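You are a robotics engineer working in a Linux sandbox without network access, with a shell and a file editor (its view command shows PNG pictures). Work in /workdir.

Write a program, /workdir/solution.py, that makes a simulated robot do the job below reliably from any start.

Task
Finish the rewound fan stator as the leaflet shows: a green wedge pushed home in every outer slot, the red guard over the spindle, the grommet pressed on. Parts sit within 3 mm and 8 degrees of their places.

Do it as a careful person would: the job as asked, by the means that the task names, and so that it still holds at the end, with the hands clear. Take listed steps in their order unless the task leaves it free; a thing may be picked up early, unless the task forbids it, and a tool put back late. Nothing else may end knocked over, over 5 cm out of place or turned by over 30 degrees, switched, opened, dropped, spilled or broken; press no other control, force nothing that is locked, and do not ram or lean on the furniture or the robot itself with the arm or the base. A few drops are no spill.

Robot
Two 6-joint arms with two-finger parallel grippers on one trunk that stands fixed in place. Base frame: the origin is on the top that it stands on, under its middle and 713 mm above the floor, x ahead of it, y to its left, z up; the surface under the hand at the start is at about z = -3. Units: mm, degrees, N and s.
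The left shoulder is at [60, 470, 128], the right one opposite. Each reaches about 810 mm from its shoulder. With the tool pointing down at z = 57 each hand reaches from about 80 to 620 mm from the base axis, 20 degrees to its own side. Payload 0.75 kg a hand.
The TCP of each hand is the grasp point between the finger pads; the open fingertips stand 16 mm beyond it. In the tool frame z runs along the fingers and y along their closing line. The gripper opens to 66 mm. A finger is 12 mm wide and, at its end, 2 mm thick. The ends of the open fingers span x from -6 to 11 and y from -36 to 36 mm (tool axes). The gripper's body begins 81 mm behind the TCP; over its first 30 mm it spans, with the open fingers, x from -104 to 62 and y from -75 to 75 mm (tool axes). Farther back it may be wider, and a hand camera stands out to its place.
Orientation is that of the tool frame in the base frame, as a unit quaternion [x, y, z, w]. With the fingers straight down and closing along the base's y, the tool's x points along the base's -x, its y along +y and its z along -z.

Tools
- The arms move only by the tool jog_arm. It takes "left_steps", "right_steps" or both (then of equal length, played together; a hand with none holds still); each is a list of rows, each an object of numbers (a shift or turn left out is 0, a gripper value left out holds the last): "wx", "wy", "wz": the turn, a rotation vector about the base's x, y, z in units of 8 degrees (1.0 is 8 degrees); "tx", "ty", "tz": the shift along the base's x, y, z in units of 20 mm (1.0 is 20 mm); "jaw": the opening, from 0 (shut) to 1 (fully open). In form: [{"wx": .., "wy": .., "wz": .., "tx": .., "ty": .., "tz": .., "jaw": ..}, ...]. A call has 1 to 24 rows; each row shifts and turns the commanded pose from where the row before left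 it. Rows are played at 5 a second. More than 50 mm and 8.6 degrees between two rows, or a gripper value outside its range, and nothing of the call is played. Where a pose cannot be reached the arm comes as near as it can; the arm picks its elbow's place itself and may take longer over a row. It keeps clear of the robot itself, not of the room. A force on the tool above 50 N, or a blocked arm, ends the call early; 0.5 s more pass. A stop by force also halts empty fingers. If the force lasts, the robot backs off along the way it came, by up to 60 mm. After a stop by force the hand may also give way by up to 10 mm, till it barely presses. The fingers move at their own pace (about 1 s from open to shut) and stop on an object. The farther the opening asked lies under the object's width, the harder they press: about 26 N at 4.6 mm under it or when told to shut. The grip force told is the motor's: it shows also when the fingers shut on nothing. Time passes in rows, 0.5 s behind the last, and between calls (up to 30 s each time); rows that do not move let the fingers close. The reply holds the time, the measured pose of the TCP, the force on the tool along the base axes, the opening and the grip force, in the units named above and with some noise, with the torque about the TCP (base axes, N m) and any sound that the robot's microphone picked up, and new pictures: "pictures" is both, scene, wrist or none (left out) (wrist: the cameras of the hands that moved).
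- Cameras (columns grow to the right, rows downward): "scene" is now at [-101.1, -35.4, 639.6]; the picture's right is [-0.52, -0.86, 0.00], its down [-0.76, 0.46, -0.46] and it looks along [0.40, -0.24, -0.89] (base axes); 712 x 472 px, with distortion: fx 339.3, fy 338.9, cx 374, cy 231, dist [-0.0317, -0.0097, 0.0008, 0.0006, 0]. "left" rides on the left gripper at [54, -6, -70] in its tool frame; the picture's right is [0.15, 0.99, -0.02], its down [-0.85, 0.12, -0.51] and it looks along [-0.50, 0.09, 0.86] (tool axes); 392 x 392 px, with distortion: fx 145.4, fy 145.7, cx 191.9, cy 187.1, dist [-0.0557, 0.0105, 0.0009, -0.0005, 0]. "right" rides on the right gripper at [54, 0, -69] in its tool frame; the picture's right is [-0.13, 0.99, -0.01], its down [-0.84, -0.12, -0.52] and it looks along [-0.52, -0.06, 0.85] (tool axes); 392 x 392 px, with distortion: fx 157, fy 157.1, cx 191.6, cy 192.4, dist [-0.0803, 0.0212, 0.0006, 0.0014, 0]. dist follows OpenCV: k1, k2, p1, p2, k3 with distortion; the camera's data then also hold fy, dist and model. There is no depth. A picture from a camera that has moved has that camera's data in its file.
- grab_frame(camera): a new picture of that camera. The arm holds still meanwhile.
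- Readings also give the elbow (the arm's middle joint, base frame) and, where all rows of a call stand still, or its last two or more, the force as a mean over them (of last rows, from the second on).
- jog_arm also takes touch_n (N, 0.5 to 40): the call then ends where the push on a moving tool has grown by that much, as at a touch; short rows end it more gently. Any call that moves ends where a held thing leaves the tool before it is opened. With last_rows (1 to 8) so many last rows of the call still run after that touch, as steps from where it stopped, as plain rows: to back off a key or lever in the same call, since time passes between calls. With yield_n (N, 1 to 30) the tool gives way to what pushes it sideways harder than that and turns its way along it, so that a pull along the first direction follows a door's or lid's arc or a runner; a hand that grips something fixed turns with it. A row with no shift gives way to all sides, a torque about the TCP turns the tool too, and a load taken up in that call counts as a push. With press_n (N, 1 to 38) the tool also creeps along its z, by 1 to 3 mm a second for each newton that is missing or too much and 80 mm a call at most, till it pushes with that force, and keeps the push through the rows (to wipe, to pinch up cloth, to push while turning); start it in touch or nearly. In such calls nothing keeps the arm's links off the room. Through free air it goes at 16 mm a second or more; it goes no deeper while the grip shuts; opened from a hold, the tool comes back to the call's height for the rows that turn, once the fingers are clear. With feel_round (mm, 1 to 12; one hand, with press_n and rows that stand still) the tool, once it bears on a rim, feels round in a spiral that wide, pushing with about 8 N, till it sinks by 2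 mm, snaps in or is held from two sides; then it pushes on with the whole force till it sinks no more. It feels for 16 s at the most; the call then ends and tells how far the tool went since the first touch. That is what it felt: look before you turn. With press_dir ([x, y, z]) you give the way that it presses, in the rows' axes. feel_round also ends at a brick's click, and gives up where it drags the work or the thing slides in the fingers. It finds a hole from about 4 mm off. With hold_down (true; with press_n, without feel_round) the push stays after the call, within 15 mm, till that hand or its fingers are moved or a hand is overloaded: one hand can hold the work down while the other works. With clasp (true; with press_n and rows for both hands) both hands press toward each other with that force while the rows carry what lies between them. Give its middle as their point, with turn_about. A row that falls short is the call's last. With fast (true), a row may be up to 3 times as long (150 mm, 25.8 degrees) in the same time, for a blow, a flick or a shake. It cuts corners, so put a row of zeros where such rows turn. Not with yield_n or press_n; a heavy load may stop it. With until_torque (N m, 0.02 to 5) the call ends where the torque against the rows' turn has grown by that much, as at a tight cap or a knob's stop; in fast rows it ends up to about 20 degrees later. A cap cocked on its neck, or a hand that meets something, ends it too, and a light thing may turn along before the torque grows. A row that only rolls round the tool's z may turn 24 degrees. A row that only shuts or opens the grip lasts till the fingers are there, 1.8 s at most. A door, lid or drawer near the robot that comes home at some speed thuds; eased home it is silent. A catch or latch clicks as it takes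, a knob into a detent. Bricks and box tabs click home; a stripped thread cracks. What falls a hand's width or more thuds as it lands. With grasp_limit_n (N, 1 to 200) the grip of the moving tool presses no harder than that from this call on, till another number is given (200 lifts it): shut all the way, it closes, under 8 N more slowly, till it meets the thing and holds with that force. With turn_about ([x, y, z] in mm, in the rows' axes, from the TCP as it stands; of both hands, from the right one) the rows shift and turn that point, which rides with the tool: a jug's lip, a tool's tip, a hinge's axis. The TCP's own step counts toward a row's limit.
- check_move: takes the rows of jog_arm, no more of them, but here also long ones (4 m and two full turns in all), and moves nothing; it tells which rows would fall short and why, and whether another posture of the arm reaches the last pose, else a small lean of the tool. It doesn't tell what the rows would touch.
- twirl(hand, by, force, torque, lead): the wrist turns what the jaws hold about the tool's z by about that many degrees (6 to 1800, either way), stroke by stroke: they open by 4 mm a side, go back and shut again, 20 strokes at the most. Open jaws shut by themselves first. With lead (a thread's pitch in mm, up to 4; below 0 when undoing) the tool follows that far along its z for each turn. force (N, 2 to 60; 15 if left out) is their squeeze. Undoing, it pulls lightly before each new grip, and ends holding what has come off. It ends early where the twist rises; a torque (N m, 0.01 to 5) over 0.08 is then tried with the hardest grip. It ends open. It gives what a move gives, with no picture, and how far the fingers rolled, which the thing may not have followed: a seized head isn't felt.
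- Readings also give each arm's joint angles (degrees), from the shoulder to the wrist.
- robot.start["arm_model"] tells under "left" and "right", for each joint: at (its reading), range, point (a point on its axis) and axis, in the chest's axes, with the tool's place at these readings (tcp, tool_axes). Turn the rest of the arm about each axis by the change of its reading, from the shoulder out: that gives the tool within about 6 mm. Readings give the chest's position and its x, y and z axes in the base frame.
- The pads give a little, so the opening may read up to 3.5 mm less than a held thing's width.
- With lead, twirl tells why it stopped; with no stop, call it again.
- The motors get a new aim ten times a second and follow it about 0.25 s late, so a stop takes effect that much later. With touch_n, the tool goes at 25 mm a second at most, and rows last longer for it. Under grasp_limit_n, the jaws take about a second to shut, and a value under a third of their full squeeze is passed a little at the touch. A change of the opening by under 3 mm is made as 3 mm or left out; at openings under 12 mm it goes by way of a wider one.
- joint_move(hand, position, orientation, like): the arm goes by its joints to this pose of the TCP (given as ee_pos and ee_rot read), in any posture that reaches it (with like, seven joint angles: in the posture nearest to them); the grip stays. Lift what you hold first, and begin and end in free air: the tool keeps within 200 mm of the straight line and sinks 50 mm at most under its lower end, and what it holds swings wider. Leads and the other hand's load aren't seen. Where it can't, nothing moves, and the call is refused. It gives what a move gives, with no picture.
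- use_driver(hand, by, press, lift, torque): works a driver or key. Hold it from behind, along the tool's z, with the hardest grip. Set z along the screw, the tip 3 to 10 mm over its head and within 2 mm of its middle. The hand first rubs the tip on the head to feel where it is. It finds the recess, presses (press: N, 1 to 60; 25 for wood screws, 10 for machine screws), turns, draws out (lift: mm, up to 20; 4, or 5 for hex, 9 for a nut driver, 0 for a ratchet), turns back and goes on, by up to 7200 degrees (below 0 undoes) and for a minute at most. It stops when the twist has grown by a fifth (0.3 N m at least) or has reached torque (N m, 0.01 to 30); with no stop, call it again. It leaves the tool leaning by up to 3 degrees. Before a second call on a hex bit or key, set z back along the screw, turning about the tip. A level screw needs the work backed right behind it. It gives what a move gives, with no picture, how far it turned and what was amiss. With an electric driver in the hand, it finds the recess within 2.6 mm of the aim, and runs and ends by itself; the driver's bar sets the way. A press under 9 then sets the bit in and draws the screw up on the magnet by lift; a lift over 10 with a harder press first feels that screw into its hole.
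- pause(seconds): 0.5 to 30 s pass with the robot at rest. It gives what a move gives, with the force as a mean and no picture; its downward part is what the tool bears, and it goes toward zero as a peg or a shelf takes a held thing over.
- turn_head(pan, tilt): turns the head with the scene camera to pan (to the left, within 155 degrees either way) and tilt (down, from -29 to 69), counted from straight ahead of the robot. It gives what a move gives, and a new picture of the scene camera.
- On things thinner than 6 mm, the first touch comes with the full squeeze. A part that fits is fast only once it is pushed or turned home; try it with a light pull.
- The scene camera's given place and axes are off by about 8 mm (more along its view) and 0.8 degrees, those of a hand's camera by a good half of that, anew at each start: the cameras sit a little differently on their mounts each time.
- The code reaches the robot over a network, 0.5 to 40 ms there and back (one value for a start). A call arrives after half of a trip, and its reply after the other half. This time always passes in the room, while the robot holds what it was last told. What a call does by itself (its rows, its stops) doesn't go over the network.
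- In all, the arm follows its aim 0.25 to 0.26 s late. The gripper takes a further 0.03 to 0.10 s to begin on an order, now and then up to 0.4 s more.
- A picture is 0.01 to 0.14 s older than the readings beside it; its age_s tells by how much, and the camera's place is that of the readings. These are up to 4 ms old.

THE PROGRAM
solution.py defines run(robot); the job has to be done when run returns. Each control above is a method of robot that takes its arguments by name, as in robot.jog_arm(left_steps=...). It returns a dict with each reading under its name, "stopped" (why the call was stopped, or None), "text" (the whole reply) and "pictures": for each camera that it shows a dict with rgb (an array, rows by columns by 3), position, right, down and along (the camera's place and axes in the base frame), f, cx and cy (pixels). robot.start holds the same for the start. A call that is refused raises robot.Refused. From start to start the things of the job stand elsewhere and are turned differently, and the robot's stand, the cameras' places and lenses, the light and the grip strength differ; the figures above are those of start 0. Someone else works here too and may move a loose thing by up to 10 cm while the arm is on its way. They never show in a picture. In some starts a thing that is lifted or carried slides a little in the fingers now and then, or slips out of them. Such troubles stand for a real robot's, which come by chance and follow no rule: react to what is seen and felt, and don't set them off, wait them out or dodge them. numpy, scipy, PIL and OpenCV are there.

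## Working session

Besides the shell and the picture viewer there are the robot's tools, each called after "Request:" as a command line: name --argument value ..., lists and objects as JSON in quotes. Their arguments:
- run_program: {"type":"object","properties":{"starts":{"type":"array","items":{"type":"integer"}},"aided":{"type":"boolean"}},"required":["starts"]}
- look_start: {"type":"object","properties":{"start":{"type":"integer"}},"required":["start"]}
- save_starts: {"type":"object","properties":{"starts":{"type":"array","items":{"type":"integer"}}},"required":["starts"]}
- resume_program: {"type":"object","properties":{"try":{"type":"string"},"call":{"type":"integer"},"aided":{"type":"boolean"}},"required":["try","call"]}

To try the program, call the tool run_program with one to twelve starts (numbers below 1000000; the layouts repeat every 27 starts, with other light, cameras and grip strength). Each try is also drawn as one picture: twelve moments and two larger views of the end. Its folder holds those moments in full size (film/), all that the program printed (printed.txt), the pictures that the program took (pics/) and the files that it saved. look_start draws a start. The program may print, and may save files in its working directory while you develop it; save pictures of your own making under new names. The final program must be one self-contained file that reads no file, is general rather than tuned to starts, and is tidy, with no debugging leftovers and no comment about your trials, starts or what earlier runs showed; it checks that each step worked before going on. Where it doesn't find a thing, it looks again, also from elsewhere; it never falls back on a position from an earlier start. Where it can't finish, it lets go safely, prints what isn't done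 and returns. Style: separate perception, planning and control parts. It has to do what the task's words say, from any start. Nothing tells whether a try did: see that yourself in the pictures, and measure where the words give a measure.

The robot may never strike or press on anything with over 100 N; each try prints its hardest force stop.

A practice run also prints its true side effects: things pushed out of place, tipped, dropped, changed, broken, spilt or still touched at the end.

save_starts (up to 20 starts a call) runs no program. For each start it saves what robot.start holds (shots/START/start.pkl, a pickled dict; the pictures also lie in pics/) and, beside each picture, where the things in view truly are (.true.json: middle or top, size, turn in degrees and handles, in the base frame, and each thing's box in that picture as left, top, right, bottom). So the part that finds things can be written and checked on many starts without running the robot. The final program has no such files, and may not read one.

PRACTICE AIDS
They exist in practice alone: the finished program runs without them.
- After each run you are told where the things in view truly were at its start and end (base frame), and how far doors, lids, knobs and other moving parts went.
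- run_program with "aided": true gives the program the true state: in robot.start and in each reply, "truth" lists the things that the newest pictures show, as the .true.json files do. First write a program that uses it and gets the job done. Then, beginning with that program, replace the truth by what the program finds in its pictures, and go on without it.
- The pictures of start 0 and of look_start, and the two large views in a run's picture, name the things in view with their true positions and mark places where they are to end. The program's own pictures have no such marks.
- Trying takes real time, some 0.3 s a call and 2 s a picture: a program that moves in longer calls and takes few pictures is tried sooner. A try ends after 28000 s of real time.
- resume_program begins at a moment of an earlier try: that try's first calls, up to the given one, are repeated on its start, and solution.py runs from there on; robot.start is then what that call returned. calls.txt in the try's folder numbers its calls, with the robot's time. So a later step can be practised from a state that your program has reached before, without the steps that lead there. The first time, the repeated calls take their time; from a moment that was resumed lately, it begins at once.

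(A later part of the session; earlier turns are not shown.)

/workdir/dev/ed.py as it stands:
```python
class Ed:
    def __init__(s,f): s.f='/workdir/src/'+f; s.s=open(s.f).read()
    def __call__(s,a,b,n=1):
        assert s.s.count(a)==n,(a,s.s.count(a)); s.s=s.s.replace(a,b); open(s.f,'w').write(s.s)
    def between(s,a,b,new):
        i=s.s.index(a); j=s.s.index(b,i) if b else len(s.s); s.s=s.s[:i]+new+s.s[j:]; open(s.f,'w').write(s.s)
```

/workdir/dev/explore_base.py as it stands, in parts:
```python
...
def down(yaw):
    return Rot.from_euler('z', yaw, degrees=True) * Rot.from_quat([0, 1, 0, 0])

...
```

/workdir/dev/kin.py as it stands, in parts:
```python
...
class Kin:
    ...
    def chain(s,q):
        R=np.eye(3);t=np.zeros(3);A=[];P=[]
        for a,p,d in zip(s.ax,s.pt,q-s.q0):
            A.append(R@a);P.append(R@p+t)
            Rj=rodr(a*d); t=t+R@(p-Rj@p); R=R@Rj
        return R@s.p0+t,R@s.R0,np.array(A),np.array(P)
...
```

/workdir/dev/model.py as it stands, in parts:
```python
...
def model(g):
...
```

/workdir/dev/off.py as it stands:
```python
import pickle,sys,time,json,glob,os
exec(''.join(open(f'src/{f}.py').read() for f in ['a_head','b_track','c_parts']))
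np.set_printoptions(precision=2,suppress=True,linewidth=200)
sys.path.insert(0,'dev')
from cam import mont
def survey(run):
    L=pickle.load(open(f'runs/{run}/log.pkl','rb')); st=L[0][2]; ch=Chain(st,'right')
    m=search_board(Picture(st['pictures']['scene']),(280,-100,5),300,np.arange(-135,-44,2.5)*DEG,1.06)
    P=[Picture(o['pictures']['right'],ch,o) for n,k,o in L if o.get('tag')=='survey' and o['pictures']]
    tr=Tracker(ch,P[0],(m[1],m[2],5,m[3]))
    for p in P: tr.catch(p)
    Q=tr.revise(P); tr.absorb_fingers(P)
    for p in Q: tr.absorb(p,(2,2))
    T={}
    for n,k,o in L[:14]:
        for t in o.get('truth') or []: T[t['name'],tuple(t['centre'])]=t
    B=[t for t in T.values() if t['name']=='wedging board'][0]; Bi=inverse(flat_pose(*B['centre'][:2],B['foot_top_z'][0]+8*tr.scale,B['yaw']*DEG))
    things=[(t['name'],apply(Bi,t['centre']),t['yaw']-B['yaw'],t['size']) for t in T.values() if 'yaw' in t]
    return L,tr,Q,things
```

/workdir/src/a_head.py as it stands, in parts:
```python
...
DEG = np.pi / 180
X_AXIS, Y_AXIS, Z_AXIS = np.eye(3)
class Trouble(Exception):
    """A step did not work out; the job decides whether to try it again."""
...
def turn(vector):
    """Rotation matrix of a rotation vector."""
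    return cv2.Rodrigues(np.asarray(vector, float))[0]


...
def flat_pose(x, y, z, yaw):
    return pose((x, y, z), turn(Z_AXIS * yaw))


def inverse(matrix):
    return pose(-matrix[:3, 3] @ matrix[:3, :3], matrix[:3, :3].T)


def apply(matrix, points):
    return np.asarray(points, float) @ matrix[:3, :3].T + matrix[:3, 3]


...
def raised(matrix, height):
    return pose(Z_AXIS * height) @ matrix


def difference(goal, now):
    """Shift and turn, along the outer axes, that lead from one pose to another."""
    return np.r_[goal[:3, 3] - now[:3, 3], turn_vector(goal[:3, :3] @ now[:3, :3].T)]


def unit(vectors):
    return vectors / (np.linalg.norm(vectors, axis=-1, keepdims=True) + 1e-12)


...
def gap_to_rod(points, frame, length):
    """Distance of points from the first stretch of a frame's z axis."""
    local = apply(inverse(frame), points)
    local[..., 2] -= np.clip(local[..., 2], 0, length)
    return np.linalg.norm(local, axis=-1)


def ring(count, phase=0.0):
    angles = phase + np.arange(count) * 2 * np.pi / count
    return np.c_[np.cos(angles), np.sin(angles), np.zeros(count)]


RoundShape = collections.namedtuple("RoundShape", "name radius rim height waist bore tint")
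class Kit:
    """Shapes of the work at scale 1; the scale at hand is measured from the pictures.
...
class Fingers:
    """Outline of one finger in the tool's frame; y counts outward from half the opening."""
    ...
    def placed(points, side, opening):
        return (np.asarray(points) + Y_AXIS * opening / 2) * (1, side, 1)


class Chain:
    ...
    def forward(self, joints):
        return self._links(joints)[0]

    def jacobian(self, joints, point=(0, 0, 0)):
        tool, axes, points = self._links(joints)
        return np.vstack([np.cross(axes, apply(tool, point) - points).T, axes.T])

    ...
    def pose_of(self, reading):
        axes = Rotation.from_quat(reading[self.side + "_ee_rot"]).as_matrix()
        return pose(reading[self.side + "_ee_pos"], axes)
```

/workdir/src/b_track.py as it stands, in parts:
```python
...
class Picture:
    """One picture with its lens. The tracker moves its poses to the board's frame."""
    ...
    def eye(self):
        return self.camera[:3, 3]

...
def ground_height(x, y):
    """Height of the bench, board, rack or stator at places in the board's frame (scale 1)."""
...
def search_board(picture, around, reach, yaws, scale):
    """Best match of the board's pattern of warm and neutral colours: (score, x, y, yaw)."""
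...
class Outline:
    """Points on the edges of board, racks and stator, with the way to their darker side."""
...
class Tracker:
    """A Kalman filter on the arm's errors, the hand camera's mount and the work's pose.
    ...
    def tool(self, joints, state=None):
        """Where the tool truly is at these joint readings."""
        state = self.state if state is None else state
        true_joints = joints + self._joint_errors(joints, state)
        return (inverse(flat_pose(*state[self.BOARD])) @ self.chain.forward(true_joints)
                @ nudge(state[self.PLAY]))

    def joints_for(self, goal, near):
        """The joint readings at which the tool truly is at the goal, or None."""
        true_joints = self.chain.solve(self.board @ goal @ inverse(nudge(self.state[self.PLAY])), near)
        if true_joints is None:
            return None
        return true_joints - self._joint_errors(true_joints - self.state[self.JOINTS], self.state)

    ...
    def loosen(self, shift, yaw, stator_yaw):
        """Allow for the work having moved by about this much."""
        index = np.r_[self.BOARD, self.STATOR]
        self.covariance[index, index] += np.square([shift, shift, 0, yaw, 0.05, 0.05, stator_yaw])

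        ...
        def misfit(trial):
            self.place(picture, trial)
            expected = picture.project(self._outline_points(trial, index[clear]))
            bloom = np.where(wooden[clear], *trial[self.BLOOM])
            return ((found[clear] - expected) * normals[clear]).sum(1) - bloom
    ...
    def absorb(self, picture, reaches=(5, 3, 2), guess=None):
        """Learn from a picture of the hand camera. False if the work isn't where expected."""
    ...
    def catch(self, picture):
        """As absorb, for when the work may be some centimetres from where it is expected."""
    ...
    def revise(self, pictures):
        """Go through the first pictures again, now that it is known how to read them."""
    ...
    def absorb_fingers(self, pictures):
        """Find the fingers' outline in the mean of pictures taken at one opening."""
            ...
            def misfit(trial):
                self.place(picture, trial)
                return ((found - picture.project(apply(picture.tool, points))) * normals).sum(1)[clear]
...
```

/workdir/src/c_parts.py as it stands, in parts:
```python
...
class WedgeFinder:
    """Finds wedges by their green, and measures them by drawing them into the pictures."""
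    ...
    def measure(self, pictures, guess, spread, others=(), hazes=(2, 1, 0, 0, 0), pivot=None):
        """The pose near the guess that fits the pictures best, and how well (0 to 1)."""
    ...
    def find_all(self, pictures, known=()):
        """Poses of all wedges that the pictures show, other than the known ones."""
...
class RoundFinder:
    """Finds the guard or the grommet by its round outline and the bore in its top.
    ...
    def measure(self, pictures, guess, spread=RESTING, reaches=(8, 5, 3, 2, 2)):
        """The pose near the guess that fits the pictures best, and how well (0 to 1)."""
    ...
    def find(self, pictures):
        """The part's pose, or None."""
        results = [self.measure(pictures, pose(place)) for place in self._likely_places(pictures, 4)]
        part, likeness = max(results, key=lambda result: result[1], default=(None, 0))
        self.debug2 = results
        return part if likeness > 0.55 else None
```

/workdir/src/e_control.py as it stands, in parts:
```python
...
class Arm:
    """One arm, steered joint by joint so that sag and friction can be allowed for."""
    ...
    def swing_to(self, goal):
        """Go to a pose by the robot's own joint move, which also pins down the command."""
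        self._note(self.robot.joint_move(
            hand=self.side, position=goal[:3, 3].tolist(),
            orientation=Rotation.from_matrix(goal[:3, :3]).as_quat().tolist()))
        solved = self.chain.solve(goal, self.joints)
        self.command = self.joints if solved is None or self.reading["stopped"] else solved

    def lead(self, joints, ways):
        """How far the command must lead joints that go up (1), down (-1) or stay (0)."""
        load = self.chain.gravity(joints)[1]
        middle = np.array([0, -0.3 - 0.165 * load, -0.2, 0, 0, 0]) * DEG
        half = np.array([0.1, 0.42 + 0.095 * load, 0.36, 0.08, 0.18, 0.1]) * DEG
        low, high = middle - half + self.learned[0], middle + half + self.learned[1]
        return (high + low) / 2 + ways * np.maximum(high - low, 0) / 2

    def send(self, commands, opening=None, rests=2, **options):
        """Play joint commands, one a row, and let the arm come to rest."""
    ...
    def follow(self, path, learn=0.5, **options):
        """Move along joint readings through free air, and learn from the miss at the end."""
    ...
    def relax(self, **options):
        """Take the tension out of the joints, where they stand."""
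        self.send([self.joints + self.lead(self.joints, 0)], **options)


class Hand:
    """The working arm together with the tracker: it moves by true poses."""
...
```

```bash
cd /workdir; python - <<'E'
exec(open('/workdir/dev/ed.py').read())
e=Ed('a_head.py')
e.between('    GUARD = RoundShape','\n\nclass Fingers','''    GUARD = RoundShape("guard", radius=25.4, rim=(1.25, 2.8), height=15.7, waist=12.2, bore=9.55,
                       tint=(1, -1.3, 0))
    GROMMET = RoundShape("grommet", radius=10.93, rim=(0.75, 12.1), height=13.55, waist=10.9, bore=2.87,
                         tint=(-1, 0, 0))
''')
e('''        self.limits = np.array(model["range"])[self.MOVING] * DEG
''','''        self.limits = (np.array(model["range"])[self.MOVING] + (3, -3)) * DEG
        self.limits[2, 0] = self.STRAIGHTEST_ELBOW
''')
e('''    MOVING = [0, 1, 3, 4, 5, 6]
''','''    MOVING, STRAIGHTEST_ELBOW = [0, 1, 3, 4, 5, 6], 22 * DEG
''')
e('''    def solve(self, goal, joints):
        """Joints near the given ones that put the tool at the goal, or None."""
''','''    def _first_guess(self, goal):
        way = apply(goal, -200 * Z_AXIS) - self.points[0]
        joints = np.r_[np.arctan2(way[1], way[0]), np.array([20, 85, 0, 75, 0]) * DEG]
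        across = goal[:3, 1] @ self.forward(joints)[:3, :3]
        joints[5] = np.arctan2(-across[0], across[1])
        return joints

    def solve(self, goal, joints=None):
        """Joints, near the given ones if any, that put the tool at the goal, or None."""
        joints = self._first_guess(goal) if joints is None else joints
''')
e=Ed('b_track.py')
e("def joints_for(self, goal, near):","def joints_for(self, goal, near=None):")
e=Ed('c_parts.py')
e('''[shape.radius * around,
                                         shape.radius * around + shape.rim * Z_AXIS,''','''[shape.radius * around + shape.rim[0] * Z_AXIS,
                                         shape.radius * around + shape.rim[1] * Z_AXIS,''')
e("self.shape.rim / 2","np.mean(self.shape.rim)")
e('''            self.debug.append((np.sort(sizes)[::-1][number], likeness, wedge))
''','''            say('cloud', np.sort(sizes)[::-1][number], round(likeness, 2), wedge[:3, 3], wedge[:3, 2], wedge[:3, 1])  #D
''')
e('''        self.debug = unknowns, misfit(unknowns)
''','')
e('''        self.debug2 = results
''','''        say(self.shape.name, [(r[0][:3, 3], round(r[1], 2)) for r in results])  #D
''')
e=Ed('b_track.py')
e('''        picture.quality = (fitting, due)
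''','''        picture.quality = (int(fitting), due)  #D
''')
e('''        picture.quality = (np.abs(misfit(state)) < 0.8).sum(), np.median(np.abs(misfit(state)))
''','''        say('fingers', (np.abs(misfit(state)) < 0.8).sum(), np.median(np.abs(misfit(state))))  #D
''')
E
cat > src/d_plan.py <<'E'
# ======================================================================================
# Planning
# ======================================================================================

UPSIDE_DOWN = np.diag([-1.0, 1.0, -1.0])
Grasp = collections.namedtuple("Grasp", "tool opening")


def tool_at(tip, yaw, pitch=0.0, roll=0.0):
    """Pose of a tool with its fingertips at a place, leaning from straight down."""
    axes = turn(Z_AXIS * yaw) @ UPSIDE_DOWN @ turn(X_AXIS * roll) @ turn(Y_AXIS * pitch)
    return pose(tip, axes) @ pose(-Fingers.TIP)


def heading(direction):
    return np.arctan2(direction[1], direction[0])


def gap_to_post(points, centre, radius, top):
    beyond = np.c_[np.hypot(*(points[:, :2] - centre[:2]).T) - radius, points[:, 2] - top]
    return np.linalg.norm(np.maximum(beyond, 0), axis=1) + np.minimum(beyond.max(1), 0)


def gap_to_block(points, centre, half, top):
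    beyond = np.c_[np.abs(points[:, :2] - centre) - half, points[:, 2] - top]
    return np.linalg.norm(np.maximum(beyond, 0), axis=1) + np.minimum(beyond.max(1), 0)


@functools.lru_cache(maxsize=64)
def hand_outline(opening):
    """Points on the outside of fingers, gripper and wrist, in the tool's frame."""
    def frame(xs, ys, z, spacing):
        x, y = (np.linspace(*span, 2 + int((span[1] - span[0]) / spacing)) for span in (xs, ys))
        return [(a, b, z) for a in x for b in y if a in xs or b in ys]

    finger = []
    for rise in np.r_[0:30:3, 30:97:6]:
        outer = 1.7 + 0.46 * rise if rise < 50 else 42
        finger += frame((-1.5 - 0.36 * min(rise, 60), 8.5 + (0.19 if rise < 50 else 0.3) * rise),
                        (0, outer), Fingers.TIP[2] - rise, 4 + rise / 6)
    body = frame((-104, 62), (-75, 75), -81, 25) + frame((-104, 62), (-75, 75), -111, 40)
    body += frame((-60, 30), (-40, 40), -81, 25) + frame((-50, 50), (-50, 50), -200, 50)
    return np.vstack([Fingers.placed(finger, 1, opening), Fingers.placed(finger, -1, opening), body])


class Bench:
    """Where everything is, in the board's frame."""
    LEAFLET_FOOT, LEAFLET_NORMAL = np.array([0, 90.0, -8.0]), unit(np.array([0, -0.81, 0.59]))
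    MAST_RADIUS = 60.0

    def __init__(self, tracker):
        self.tracker = tracker
        self.loose_wedges, self.slotted_wedges, self.round_parts = [], {}, {}

    @property
    def wedges(self):
        stator = self.tracker.stator
        return self.loose_wedges + [stator @ wedge for wedge in self.slotted_wedges.values()]

    def slot(self, number, height):
        """Pose of a wedge in line with a slot, its nose at a height of the kit."""
        return (self.tracker.stator @ flat_pose(0, 0, 0, Kit.SLOT_ANGLES[number] - np.pi / 2)
                @ pose(np.array([0, Kit.SLOT_RADIUS, height]) * self.tracker.scale))

    def spindle(self, height):
        return raised(self.tracker.stator, height * self.tracker.scale)

    def gaps(self, points, except_for=None):
        """Distance of each point from the nearest thing."""
        scale, middle = self.tracker.scale, self.tracker.stator[:3, 3]
        gaps = [points[:, 2] + Kit.BOARD_THICK * scale,
                (points - self.LEAFLET_FOOT) @ self.LEAFLET_NORMAL,
                gap_to_post(points, inverse(self.tracker.board)[:3, 3], self.MAST_RADIUS, 1e3),
                gap_to_post(points, middle, Kit.CORE_RADIUS * scale, Kit.COIL_TOP * scale),
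                gap_to_post(points, middle, Kit.HUB_RADIUS * scale, Kit.SPINDLE_TOP * scale),
                scale * gap_to_block(points / scale, (0, 0), Kit.BOARD_HALF, 0)]
        gaps += [scale * gap_to_block(points / scale, rack, Kit.RACK_HALF, Kit.RACK_TOP)
                 for rack in Kit.RACKS]
        gaps += [gap_to_rod(points, wedge, Kit.WEDGE_LENGTH * scale - 2) - 3
                 for wedge in self.wedges if wedge is not except_for]
        gaps += [gap_to_post(points, part[:3, 3], shape.radius * scale, part[2, 3] + shape.height * scale)
                 for shape, part in self.round_parts.items() if part is not except_for]
        return np.min(gaps, 0)


class Planner:
    """Chooses grasps, ways of holding a part over its seat, and routes."""
    RISE, STRIDE, ROUTE_ROOM, GRASP_ROOM = 12.0, 30.0, 10.0, 3.5

    def __init__(self, tracker, bench):
        self.tracker, self.bench, self.chain = tracker, bench, tracker.chain

    def room(self, tool, opening, load=(), except_for=None):
        """Least gap round the hand and its load, less what a slight lean could take of it."""
        points = np.vstack([hand_outline(round(opening)), *load])
        allowance = 0.04 * np.maximum(Fingers.TIP[2] - points[:, 2], 0)
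        return (self.bench.gaps(apply(tool, points), except_for) - allowance).min()

    def best(self, options, except_for=None):
        """Of (cost, grasp) pairs, the reachable grasp that is cheapest once tight spots count."""
        best_cost, best = np.inf, None
        for cost, grasp in sorted(options, key=lambda option: option[0]):
            if cost >= best_cost:
                break
            room = min(self.room(raised(grasp.tool, height), grasp.opening, (), except_for)
                       for height in (0, 12))
            cost += 2 * max(self.GRASP_ROOM - room, 0) ** 2
            joints = self.tracker.joints_for(grasp.tool) if cost < best_cost and room > -3 else None
            if joints is not None:
                spare = np.abs(joints[:, None] - self.chain.limits).min() / DEG
                cost += 0.2 * abs(joints[5]) + (max(12 - spare, 0) / 6) ** 2
                if cost < best_cost:
                    best_cost, best = cost, grasp
                    info = cost, room, joints / DEG  #D
        if best is None:
            raise Trouble("no pose of the hand is both clear and within reach")
        say('best', *info, best.opening, best.tool[:3, 2])  #D
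        return best

    def grasp_standing_wedge(self, wedge, depth):
        """By the faces of its head. One that stands free may be squared up by the fingers."""
        tip = apply(wedge, Z_AXIS * (Kit.WEDGE_LENGTH * self.tracker.scale - depth))
        free = ground_height(*wedge[:2, 3] / self.tracker.scale) <= 0
        options = [((skew / 14) ** 2 + (pitch / 6) ** 2 + (roll / (4 if free else 1.5)) ** 2 + (12 - opening) / 3,
                    Grasp(tool_at(tip, heading(wedge[:3, 0]) + (flip + skew) * DEG, pitch * DEG, roll * DEG),
                          opening))
                   for flip, skew, pitch, roll, opening in itertools.product(
                       (0, 180), (0, 15, -15, 30, -30, 45, -45) if free else (0,),
                       (0, 6, -6, 12, -12, 20, -20), (0, 3, -3, 6, -6, 10, -10, 15, -15), (12, 9))]
        return self.best(options, wedge)

    def grasp_round_part(self, shape, part, height):
        """By its waist; the hand leans only where the reach demands it."""
        tip = apply(part, Z_AXIS * height * self.tracker.scale)
        opening = 2 * shape.waist * self.tracker.scale + 12
        options = [((pitch / 10) ** 2, Grasp(tool_at(tip, yaw * DEG, pitch * DEG), opening))
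                   for yaw in range(0, 360, 15) for pitch in range(-40, 41, 5)]
        return self.best(options, part)

    def present(self, seat, held, yaws, opening):
        """The seat, turned by whichever of the yaws suits the hand best for holding a part there."""
        seats = [seat @ flat_pose(0, 0, 0, yaw) for yaw in yaws]
        return self.best([(0, Grasp(each @ inverse(held), opening)) for each in seats]).tool @ held

    def within_reach(self, tool):
        """Joints for a pose, leaning the tool outward about its fingertips as far as needed."""
        tip = apply(tool, Fingers.TIP)
        axis = unit(np.cross(tip - apply(inverse(self.tracker.board), self.chain.points[0]), Z_AXIS))
        for lean in np.arange(0, 50, 1.5) * DEG:
            joints = self.tracker.joints_for(pose(tip, turn(axis * lean) @ tool[:3, :3]) @ pose(-Fingers.TIP))
            if joints is not None:
                return joints
        raise Trouble("a place is out of the arm's reach")

    def line(self, start, goal, stride):
        """Joints that take the fingertips from one pose to another on a straight line."""
        start, goal = start @ pose(Fingers.TIP), goal @ pose(Fingers.TIP)
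        way = difference(goal, start)
        count = 1 + int(max(np.linalg.norm(way[:3]) / stride, np.linalg.norm(way[3:]) / (5 * DEG)))
        return [self.within_reach(pose(start[:3, 3] + part * way[:3], turn(part * way[3:]) @ start[:3, :3])
                                  @ pose(-Fingers.TIP)) for part in np.arange(1, count + 1) / count]

    def route(self, joints, goal, opening, load=()):
        """Joints that lead up as far as needed, across, and down to the goal."""
        start = self.tracker.tool(joints)
        for height in max(start[2, 3], goal[2, 3]) + self.RISE * np.arange(16):
            first, last = (raised(end, height - end[2, 3]) for end in (start, goal))
            ends = self.within_reach(first), self.within_reach(last)
            count = 1 + int(max(np.linalg.norm(last[:3, 3] - first[:3, 3]) / self.STRIDE,
                                np.abs(ends[1] - ends[0]).max() / (7 * DEG)))
            rooms = [self.room(self.tracker.tool(each), opening, load)
                     for each in np.linspace(*ends, 3 * count + 1)]
            if min(rooms) >= min(self.ROUTE_ROOM, 2.0 * count - 4):
                return [*self.line(start, first, self.RISE), *np.linspace(*ends, count + 1),
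                        *self.line(last, goal, self.RISE)]
        raise Trouble("there is no clear way for the hand")
E
python - <<'E'
exec(open('/workdir/dev/ed.py').read())
e=Ed('e_control.py')
e('''            hand=self.side, position=goal[:3, 3].tolist(),
''','''            hand=self.side, position=goal[:3, 3].tolist(), like=list(self.reading[self.side + "_joint angles"]),
''')
e('''        self.opening = reading[self.side + "_opening"]
''','''        self.opening = reading[self.side + "_opening"]
        self.heard = reading["text"].partition("heard:")[2]
''')
e("[0.1, 0.42 + 0.095 * load, 0.36, 0.08, 0.18, 0.1]","[0.15, 0.42 + 0.095 * load, 0.38, 0.15, 0.25, 0.17]")
e.between('    def follow(','    def relax','''    def follow(self, path, **options):
        """Move along joint readings, easing into the last, and learn from the miss there."""
        path = [self.joints, *path]
        path = [later for earlier, later in zip(path, path[1:]) if np.abs(later - earlier).max() > 1e-4]
        path = [self.joints] * 2 + path
        path[-1:] = [path[-1] + rest * (path[-2] - path[-1]) for rest in (0.4, 0.1, 0)]
        steps = np.diff(path[1:], axis=0)
        ways = np.sign(steps) * (np.abs(steps) > 0.02 * np.abs(steps).max(1, keepdims=True))
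        self.send([joints + self.lead(joints, way) for joints, way in zip(path[2:], ways)], **options)
        swept = (path[-1] - path[-min(len(path), 6)]) * ways[-1] > 1 * DEG
        miss = 0.15 * swept * np.clip(path[-1] - self.joints, -0.5 * DEG, 0.5 * DEG)
        say('   follow', ways[-1] * swept, (path[-1] - self.joints) / DEG)  #D
        self.learned = np.clip(self.learned + miss * [ways[-1] < 0, ways[-1] > 0], -0.5 * DEG, 0.5 * DEG)

    def shift(self, step, rows=2):
        """Move some joints a little, while the others stay slack."""
        path = [self.joints + step * part for part in np.arange(1, rows + 1) / rows]
        self.send([joints + self.lead(joints, np.sign(step)) for joints in path])

''')
e.between('class Hand:',None,'''class Hand:
    """The working arm, moved by true poses in the board's frame."""
    JUMP = np.array([0.17, 0.0, 0.3, 0.42, 0.3, 0.4]) * DEG
    SHOULDER = np.eye(6)[1]
    SUBSETS = np.array(list(itertools.product((0, 1), (1,), *[(0, 1)] * 4)))

    def __init__(self, arm, tracker, planner):
        self.arm, self.tracker, self.planner = arm, tracker, planner

    @property
    def pose(self):
        return self.tracker.tool(self.arm.joints)

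    def picture(self):
        if self.arm.side not in self.arm.reading["pictures"]:
            self.arm.send([], rests=1, pictures="wrist")
        picture = Picture(self.arm.reading["pictures"][self.arm.side], self.arm.chain, self.arm.reading)
        self.tracker.place(picture)
        return picture

    def travel(self, goal, load=(), **options):
        opening = max(self.arm.opening, options.get("opening", 0))
        self.arm.follow(self.planner.route(self.arm.joints, goal, opening, load), **options)

    def slide(self, goal, stride, **options):
        self.arm.follow(self.planner.line(self.pose, goal, stride), **options)

    def lift(self, height, stride=4.0, **options):
        self.slide(raised(self.pose, height), stride, **options)

    def set_jaws(self, opening, **options):
        self.arm.relax(rests=1)
        self.arm.send([], opening=opening, rests=4, **options)

    def miss(self, goal, point):
        """Shift of a point of the tool, and turn, still needed to be at the goal (base axes)."""
        board = self.tracker.board
        return difference(board @ goal @ pose(point), board @ self.pose @ pose(point))

    def aim(self, goal, point, within):
        """Set the joints so that lowering the shoulder alone lands the point at the goal.

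        Sticky joints move in jumps, so the few are chosen whose jumps add up best.
        """
        weights = 1 / np.r_[0.2, 0.2, 0.02, [0.8 * DEG] * 3]
        for attempt in range(10):
            slopes = self.arm.chain.jacobian(self.arm.joints, point) * weights[:, None]
            wanted, choices = self.miss(goal, point) * weights, []
            off = np.hypot(*((wanted - slopes[:, 1] * wanted[2] / slopes[2, 1]) / weights)[:2])
            say('   aim', round(off, 2))  #D
            if off < within * (1 + 0.08 * attempt):
                return
            for used in self.SUBSETS[1:]:
                step = np.linalg.lstsq(slopes * used, wanted, rcond=None)[0]
                step = np.sign(step) * np.maximum(np.abs(step), self.JUMP) * used
                scatter = ((0.3 * slopes * self.JUMP * used) ** 2).sum()
                choices.append((((wanted - slopes @ step) ** 2).sum() + scatter, step))
            step = min(choices, key=lambda choice: choice[0])[1] * (1 - self.SHOULDER)
            before = self.arm.joints  #D
            self.arm.shift(step - 0.2 * self.JUMP * np.sign(step))
            say('   shift', step / DEG, (self.arm.joints - before) / DEG)  #D

    def lower(self, goal, point):
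        """Lower the point to the goal's height by the shoulder alone, which keeps the aim."""
        drop = min(self.miss(goal, point)[2], -0.01)
        rate = self.arm.chain.jacobian(self.arm.joints, point)[2, 1]
        self.arm.shift(self.SHOULDER * drop / rate, rows=2 + int(-drop / 1.5))

    def press(self, goal, point, force):
        """Head for a goal just below, leaning on the point with this much force (N) to spare."""
        joints = self.planner.within_reach(goal)
        slopes = self.arm.chain.jacobian(joints, point)
        ways = np.clip(np.linalg.solve(slopes, -np.eye(6)[2]) / (0.02 * DEG), -1, 1)
        command = joints + self.arm.lead(joints, ways) - force * slopes[2] / Arm.STIFFNESS
        self.arm.send(np.linspace(self.arm.command, command, 4)[1:])

    def push(self, goal, point, most_force, stride=1.6):
        """Push straight down to the goal, harder only while the point stalls, until a snap.

        Returns how far short of the goal it ended and whether something snapped home.
        """
        force, short = 0.0, -self.miss(goal, point)[2]
        for _ in range(120):
            if short < 0.5 or force > most_force:
                break
            self.press(raised(goal, max(short - stride, -0.5)), point, force)
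            before, short = short, -self.miss(goal, point)[2]
            say('   push', round(force, 1), self.miss(goal, point)[:3], self.arm.reading['right_mean force'], self.arm.opening, self.arm.heard)  #D
            if "snap" in self.arm.heard or "click" in self.arm.heard:
                return short, True
            if before - short < 0.6:
                force += 1.0 + 0.15 * force
            elif before - short > stride + 0.6:
                force *= 0.6
        return short, False
''')
E
cat > src/f_job.py <<'E'
# ======================================================================================
# The job
# ======================================================================================

class Job:
    """The leaflet's steps in their order, each checked before the next one begins."""
    # Places of the fingertips over the board, with the tool's yaw and lean in degrees.
    VIEWS = [(0, 10, 200, 90, 0), (30, 0, 160, 180, 0), (140, 20, 155, 110, 0), (150, 15, 90, 90, 0),
             (185, 25, 95, 125, 10), (150, -10, 100, 65, -10), (-120, 10, 160, 210, 0),
             (-150, 15, 90, 90, 0), (-175, 25, 100, 135, -10), (-150, 30, 100, 65, 10),
             (0, 50, 160, 90, 0)]
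    WEDGE_GRIP, HOVER = 5.0, 9.0

    def __init__(self, robot):
        self.robot = robot
        self.arm = Arm(robot, "right")

    def prepare(self):
        """Clear the left arm away, find the board, and learn the right arm's errors."""
        left = Arm(self.robot, "left")
        x, y, z = self.robot.start["left_ee_pos"]
        if y < 350:
            for place in ((x, y, max(z, 330)), (300, 420, 330)):
                left.swing_to(pose(place, UPSIDE_DOWN))
        first = Picture(self.robot.start["pictures"]["right"], self.arm.chain, self.robot.start)
        self.tracker = Tracker(self.arm.chain, first, self.locate_board())
        self.bench = Bench(self.tracker)
        self.planner = Planner(self.tracker, self.bench)
        self.hand = Hand(self.arm, self.tracker, self.planner)
        self.arm.swing_to(self.arm.chain.pose_of(self.robot.start))
        self.robot.tag = 'survey'  #D
        pictures = []
        for view in self.VIEWS:
            pictures.append(self.view_from(*view))
            self.tracker.catch(pictures[-1])
        self.robot.tag = ''  #D
        matched = self.tracker.revise(pictures)
        if len(matched) < len(pictures) - 3 or not self.tracker.absorb_fingers(pictures):
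            raise Trouble("the hand camera's pictures don't match the work")
        for picture in matched:
            self.tracker.absorb(picture, (2, 2))
        self.scale = self.tracker.scale
        self.wedge_finder = WedgeFinder(self.scale, matched)
        self.finders = {shape: RoundFinder(shape, self.scale) for shape in (Kit.GUARD, Kit.GROMMET)}
        self.take_stock(matched)

    def locate_board(self):
        picture = self.robot.start["pictures"]["scene"]
        for pan, tilt in ((-30, 55), (0, 55), (-55, 55), (-30, 65)):
            score, x, y, yaw = search_board(Picture(picture), (280, -100, 5), 300,
                                            np.arange(-135, -44, 2.5) * DEG, 1.06)
            if score > 0.45:
                return x, y, 5, yaw
            picture = self.robot.turn_head(pan=pan, tilt=tilt)["pictures"]["scene"]
        raise Trouble("the board is not to be seen")

    def view_from(self, x, y, z, yaw, lean):
        self.hand.travel(tool_at((x, y, z), yaw * DEG, lean * DEG), opening=Fingers.FULL_OPENING,
                         pictures="wrist")
        return self.hand.picture()

    def look(self):
        """A picture from where the hand is, matched to the work."""
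        picture = self.hand.picture()
        self.tracker.loosen(0.15, 0.05 * DEG, 0.3 * DEG)
        if not self.tracker.absorb(picture):
            say('LOST', picture.quality)  #D
            raise Trouble("the work is not where it was")
        say('  look', picture.quality, self.tracker.state[20:23], self.tracker.state[25:27], self.tracker.state[[23, 27]] / DEG)  #D
        return picture

    def take_stock(self, pictures):
        self.bench.loose_wedges = self.wedge_finder.find_all(pictures)
        found = {shape: finder.find(pictures) for shape, finder in self.finders.items()}
        self.bench.round_parts = {shape: part for shape, part in found.items() if part is not None}

    def pick_wedge(self, wedge):
        """Take a standing wedge by its head; returns its pose in the tool's frame."""
        grasp = self.planner.grasp_standing_wedge(wedge, self.WEDGE_GRIP)
        self.hand.travel(raised(grasp.tool, 22), opening=grasp.opening, pictures="wrist")
        self.bench.loose_wedges = [other for other in self.bench.loose_wedges if other is not wedge]
        seen, likeness = self.wedge_finder.measure(
            [self.look()], wedge, np.array([1, 1, 0.1, 0, 0, 4 * DEG]), self.bench.wedges)
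        say(' hover', round(likeness, 2), difference(seen, wedge) * [1, 1, 1, 57, 57, 57])  #D
        if likeness < 0.6:
            raise Trouble("a wedge is no longer where it stood")
        goal = seen @ inverse(wedge) @ grasp.tool
        self.hand.slide(raised(goal, 3), 3.0)
        self.hand.aim(goal, Fingers.TIP, 0.7)
        self.hand.lower(goal, Fingers.TIP)
        self.hand.set_jaws(0, grasp_limit_n=200)
        say(' shut', self.arm.opening, self.arm.reading['right_grip_force'], self.hand.miss(goal, Fingers.TIP)[:3])  #D
        if not 0.4 < self.arm.opening < 3.5:
            raise Trouble("the fingers didn't close on the wedge's faces")
        local = inverse(self.hand.pose) @ seen
        along = unit(local[:3, 2] * (1, 0, 1))
        head = apply(local, Z_AXIS * self.wedge_finder.skin.length) * (1, 0, 1)
        held = pose(head - along * self.wedge_finder.skin.length, np.c_[np.cross(Y_AXIS, along), Y_AXIS, along])
        self.hand.lift(16, 2.5)
        self.hand.lift(30, 8.0, pictures="wrist")
        return self.check_held_wedge(held)

    def check_held_wedge(self, held):
        picture = self.look()
        seen, likeness = self.wedge_finder.measure(
            [picture], picture.tool @ held, np.array([0.7, 0.3, 0.7, 1.5 * DEG, 2 * DEG, 0]),
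            self.bench.wedges, pivot=Z_AXIS * (self.wedge_finder.skin.length - 3))
        say(' held', round(likeness, 2), held[:3, 3], difference(inverse(picture.tool) @ seen, held) * [1, 1, 1, 57, 57, 57], self.arm.opening)  #D
        if likeness < 0.5 or self.arm.opening < 0.4:
            raise Trouble("the wedge has left the fingers")
        return inverse(picture.tool) @ seen

    def insert_wedge(self, number, held):
        above = raised(self.bench.slot(number, Kit.CORE_TOP), self.HOVER)
        flip = inverse(above) @ self.planner.present(above, held, (0, np.pi), 7)
        load = [apply(held, np.outer(np.arange(0, 30, 5), Z_AXIS))]
        self.arm.swing_to(self.arm.chain.forward(self.arm.command))
        self.hand.travel(raised(above @ flip @ inverse(held), 10), load)
        for aside in (0, 0, 1.2, -1.2, 2.4, -2.4):
            self.hand.slide(above @ flip @ inverse(held), 3.0, pictures="wrist")
            held = self.check_held_wedge(held)
            nose = held[:3, 3]
            mouth = self.bench.slot(number, Kit.CORE_TOP) @ pose(X_AXIS * aside) @ flip @ inverse(held)
            self.hand.aim(raised(mouth, -1), nose, 0.55)
            self.hand.lower(raised(mouth, -1.5), nose)
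            if self.hand.push(raised(mouth, -6), nose, 2.5)[0] < 2:
                break
            say(' RIM', aside)  #D
            self.hand.lift(16, 3.0)
        else:
            raise Trouble("the wedge doesn't enter its slot")
        home = raised(mouth, (Kit.WEDGE_HOME - Kit.CORE_TOP) * self.scale)
        short, snapped = self.hand.push(raised(home, -3), nose, 28)
        say(' pushed', round(short - 3, 1), snapped)  #D
        self.hand.set_jaws(7)
        self.hand.lift(24, pictures="wrist")
        picture = self.look()
        seat = self.bench.slot(number, Kit.WEDGE_HOME)
        seen, likeness = self.wedge_finder.measure([picture], seat, np.array([0.3, 0.5, 4, 1 * DEG, 0.5 * DEG, 2 * DEG]), self.bench.wedges)
        say(' seated', round(likeness, 2), (inverse(seat) @ seen)[:3, 3])  #D
        self.bench.slotted_wedges[number] = inverse(self.tracker.stator) @ seen

    def pick_round_part(self, shape, height, squeeze):
        part, finder = self.bench.round_parts[shape], self.finders[shape]
        grasp = self.planner.grasp_round_part(shape, part, height)
        self.hand.travel(raised(grasp.tool, 30), opening=grasp.opening, pictures="wrist")
        seen, likeness = finder.measure([self.look()], part, np.array([2, 2, 0.1, 0, 0, 0]))
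        say(' hover', round(likeness, 2), difference(seen, part)[:3])  #D
        if likeness < 0.6:
            raise Trouble(f"the {shape.name} is no longer where it lay")
        del self.bench.round_parts[shape]
        goal = seen @ inverse(part) @ grasp.tool
        self.hand.slide(raised(goal, 3), 3.0)
        self.hand.aim(goal, Fingers.TIP, 0.8)
        self.hand.lower(goal, Fingers.TIP)
        self.hand.set_jaws(0, grasp_limit_n=squeeze)
        say(' shut', self.arm.opening, 2 * shape.waist * self.scale, self.arm.reading['right_grip_force'], self.hand.miss(goal, Fingers.TIP)[:3])  #D
        held = inverse(self.hand.pose) @ pose(seen[:3, 3])
        held[1, 3] = 0
        self.hand.lift(45, 6.0, pictures="wrist")
        return self.check_held_round_part(shape, held)

    def check_held_round_part(self, shape, held):
        picture = self.look()
        seen, likeness = self.finders[shape].measure([picture], picture.tool @ held, np.array([0.7, 0.7, 0.5, 1.5 * DEG, 1.5 * DEG, 0]))
        say(' held', round(likeness, 2), held[:3, 3], difference(inverse(picture.tool) @ seen, held) * [1, 1, 1, 57, 57, 57], self.arm.opening)  #D
        return inverse(picture.tool) @ seen if likeness > 0.5 else held

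    def fit_round_part(self, shape, held, home, force):
        above = self.planner.present(raised(self.bench.spindle(Kit.SPINDLE_TOP), self.HOVER), held,
                                     np.arange(24) * 15 * DEG, self.arm.opening)
        load = [apply(held, np.vstack([ring(16) * shape.radius * self.scale * part for part in (0.4, 1)]))]
        self.arm.swing_to(self.arm.chain.forward(self.arm.command))
        self.hand.travel(raised(above @ inverse(held), 10), load)
        self.hand.slide(above @ inverse(held), 3.0, pictures="wrist")
        held = self.check_held_round_part(shape, held)
        point = held[:3, 3]
        mouth = pose(self.bench.spindle(Kit.SPINDLE_TOP)[:3, 3], above[:3, :3]) @ inverse(held)
        self.hand.aim(raised(mouth, -1), point, 0.55)
        self.hand.lower(raised(mouth, -1.5), point)
        say(self.hand.push(raised(mouth, (home - Kit.SPINDLE_TOP) * self.scale - 3), point, force))  #D
        self.look()
        self.hand.set_jaws(self.arm.opening + 10, grasp_limit_n=200)
        self.hand.slide(raised(mouth, 25), 6.0, pictures="wrist")
        seen, likeness = self.finders[shape].measure([self.look()], self.bench.spindle(home), np.array([0.5, 0.5, 4, 1 * DEG, 1 * DEG, 0]))
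        say(' seated', round(likeness, 2), seen[:3, 3] / self.scale)  #D

    def work(self):
        self.prepare()
        for number in range(12):
            say('SLOT', number)  #D
            wedge = min(self.bench.loose_wedges, key=lambda wedge: (ground_height(*wedge[:2, 3] / self.scale), -wedge[0, 3]))
            self.insert_wedge(number, self.pick_wedge(wedge))
        say('GUARD')  #D
        held = self.pick_round_part(Kit.GUARD, 9.0, 200)
        self.tracker.covered |= {Outline.HOLE, Outline.BORE}
        self.fit_round_part(Kit.GUARD, held, Kit.CORE_TOP, 6)
        say('GROMMET')  #D
        self.fit_round_part(Kit.GROMMET, self.pick_round_part(Kit.GROMMET, 4.0, 200), Kit.SPINDLE_TOP - 11, 25)
        self.view_from(0, 30, 190, 90, 0)
        self.view_from(0, -40, 190, 90, 20)


def run(robot):
    Job(robot).work()
E
cat > dev/logtail.py <<'E'


import pickle as _pickle
_OUT = open('out.txt', 'w')
def say(*a): print(len(_LOG[0].items) - 1, *a, file=_OUT, flush=True)
class _Log:
    def __init__(s, robot):
        s.r = robot; s.items = [('start', {}, robot.start)]; s.tag = ''
        s.Refused = robot.Refused; s.start = robot.start; s.notes = []
    def __getattr__(s, n):
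        f = getattr(s.r, n)
        def g(**k):
            import sys
            out = f(**k); fr = sys._getframe(1); names = []
            while fr is not None and fr.f_code.co_name != 'run':
                names.append(fr.f_code.co_name); fr = fr.f_back
            out['tag'] = s.tag; out['stack'] = names[::-1]
            out['state'] = _TR[0].state.copy() if _TR else None
            if _TR and out.get('pictures'): out['cov'] = _TR[0].covariance.copy()
            s.items.append((n, k, out))
            if out.get('stopped'): say('STOPPED', out['stopped'])
            if 'heard' in out['text'] and 'snap' not in out['text']: say('HEARD', out['text'].partition('heard')[2])
            return out
        return g
_TR = []; _LOG = []
_init = Tracker.__init__
def _tinit(self, *a, **k):
    _init(self, *a, **k); _TR[:] = [self]
Tracker.__init__ = _tinit
_run = run
def run(robot):
    np.set_printoptions(precision=2, suppress=True, linewidth=200, legacy='1.25')
    r = _Log(robot); _LOG[:] = [r]
    try:
        _run(r)
    finally:
        _pickle.dump(r.items, open('log.pkl', 'wb'))
E
cat > dev/build.py <<'E'
import sys
parts=[open(f'/workdir/src/{f}.py').read().strip('\n') for f in ['a_head','b_track','c_parts','d_plan','e_control','f_job']]
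s='\n\n\n'.join(parts)+'\n'
if 'final' in sys.argv: s=''.join(l for l in s.splitlines(True) if not l.rstrip().endswith('#D'))
else: s+=''.join(open(f).read() for f in sys.argv[1:])+open('/workdir/dev/logtail.py').read()
compile(s,'solution.py','exec'); open('/workdir/solution.py','w').write(s); print(len(s.splitlines()),'lines')
E
sed -i 's/^np.set_printoptions.*/np.set_printoptions(precision=2,suppress=True,linewidth=200,legacy="1.25"); say=print/' dev/off.py; python dev/build.py
```

```text
1502 lines
```

Request:
run_program --starts '[1,3]' --aided true

```text
start 1: the program crashed; ended at 0 s after 0 calls; force stops 0; side effects: none; picture: runs/013_start1/film.png
truly, at the start (base frame, mm): red guard disc middle [152.0, 83.0, 11.0], turned 162.0 degrees; black rubber grommet middle [229.0, -363.0, 10.0], turned 61.0 degrees; green slot wedge middle [194.0, -227.0, 19.0], turned -130.0 degrees; green slot wedge middle [182.0, -262.0, 19.0], turned -85.0 degrees; green slot wedge middle [185.0, -294.0, 19.0], turned 95.0 degrees; green slot wedge middle [234.0, -222.0, 19.0], turned 111.0 degrees; green slot wedge middle [203.0, -265.0, 19.0], turned 89.0 degrees; green slot wedge middle [248.0, -279.0, 19.0], turned 85.0 degrees; stator leaflet middle [395.0, -106.0, 126.0], turned -85.0 degrees; rewound fan stator middle [192.0, -128.0, 56.0], turned -85.0 degrees; wedging board middle [192.0, -128.0, 14.0], turned -85.0 degrees; ball bearing middle [646.0, 208.0, 59.0], turned -85.0 degrees; part wound stator middle [646.0, 206.0, 54.0], turned -85.0 degrees
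truly, at the end (base frame, mm): red guard disc middle [152.0, 83.0, 11.0], turned 162.0 degrees; black rubber grommet middle [229.0, -363.0, 10.0], turned 61.0 degrees; green slot wedge middle [194.0, -227.0, 19.0], turned -130.0 degrees; green slot wedge middle [182.0, -262.0, 19.0], turned -85.0 degrees; green slot wedge middle [185.0, -294.0, 19.0], turned 95.0 degrees; green slot wedge middle [234.0, -222.0, 19.0], turned 111.0 degrees; green slot wedge middle [203.0, -265.0, 19.0], turned 89.0 degrees; green slot wedge middle [248.0, -279.0, 19.0], turned 85.0 degrees; stator leaflet middle [395.0, -106.0, 126.0], turned -85.0 degrees; rewound fan stator middle [192.0, -128.0, 56.0], turned -85.0 degrees; wedging board middle [192.0, -128.0, 14.0], turned -85.0 degrees; ball bearing middle [646.0, 208.0, 59.0], turned -85.0 degrees; part wound stator middle [646.0, 206.0, 54.0], turned -85.0 degrees
Traceback (most recent call last):
  File "solution.py", line 930, in <module>
    @functools.lru_cache(maxsize=64)
     ^^^^^^^^^
NameError: name 'functools' is not defined. Did you forget to import 'functools'?

start 3: the program crashed; ended at 0 s after 0 calls; force stops 0; side effects: none; picture: runs/013_start3/film.png
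truly, at the start (base frame, mm): red guard disc middle [294.0, 17.0, 12.0], turned 68.0 degrees; black rubber grommet middle [284.0, -436.0, 11.0], turned 80.0 degrees; green slot wedge middle [269.0, -114.0, 20.0], turned 93.0 degrees; green slot wedge middle [249.0, -90.0, 20.0], turned -96.0 degrees; green slot wedge middle [249.0, -31.0, 20.0], turned 122.0 degrees; green slot wedge middle [291.0, -123.0, 20.0], turned 98.0 degrees; green slot wedge middle [291.0, -90.0, 20.0], turned 84.0 degrees; green slot wedge middle [298.0, -35.0, 20.0], turned -84.0 degrees; green slot wedge middle [242.0, -310.0, 20.0], turned 108.0 degrees; green slot wedge middle [230.0, -360.0, 20.0], turned 106.0 degrees; green slot wedge middle [273.0, -324.0, 20.0], turned -65.0 degrees; green slot wedge middle [279.0, -357.0, 20.0], turned 103.0 degrees; stator leaflet middle [474.0, -221.0, 121.0], turned -90.0 degrees; rewound fan stator middle [271.0, -227.0, 58.0], turned -90.0 degrees; wedging board middle [271.0, -227.0, 15.0], turned -90.0 degrees
truly, at the end (base frame, mm): red guard disc middle [294.0, 17.0, 12.0], turned 68.0 degrees; black rubber grommet middle [284.0, -436.0, 11.0], turned 80.0 degrees; green slot wedge middle [269.0, -114.0, 20.0], turned 93.0 degrees; green slot wedge middle [249.0, -90.0, 20.0], turned -96.0 degrees; green slot wedge middle [249.0, -31.0, 20.0], turned 122.0 degrees; green slot wedge middle [291.0, -123.0, 20.0], turned 98.0 degrees; green slot wedge middle [291.0, -90.0, 20.0], turned 84.0 degrees; green slot wedge middle [298.0, -35.0, 20.0], turned -84.0 degrees; green slot wedge middle [242.0, -310.0, 20.0], turned 108.0 degrees; green slot wedge middle [230.0, -360.0, 20.0], turned 106.0 degrees; green slot wedge middle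 [273.0, -324.0, 20.0], turned -65.0 degrees; green slot wedge middle [279.0, -357.0, 20.0], turned 103.0 degrees; stator leaflet middle [474.0, -221.0, 121.0], turned -90.0 degrees; rewound fan stator middle [271.0, -227.0, 58.0], turned -90.0 degrees; wedging board middle [271.0, -227.0, 15.0], turned -90.0 degrees
Traceback (most recent call last):
  File "solution.py", line 930, in <module>
    @functools.lru_cache(maxsize=64)
     ^^^^^^^^^
NameError: name 'functools' is not defined. Did you forget to import 'functools'?
```

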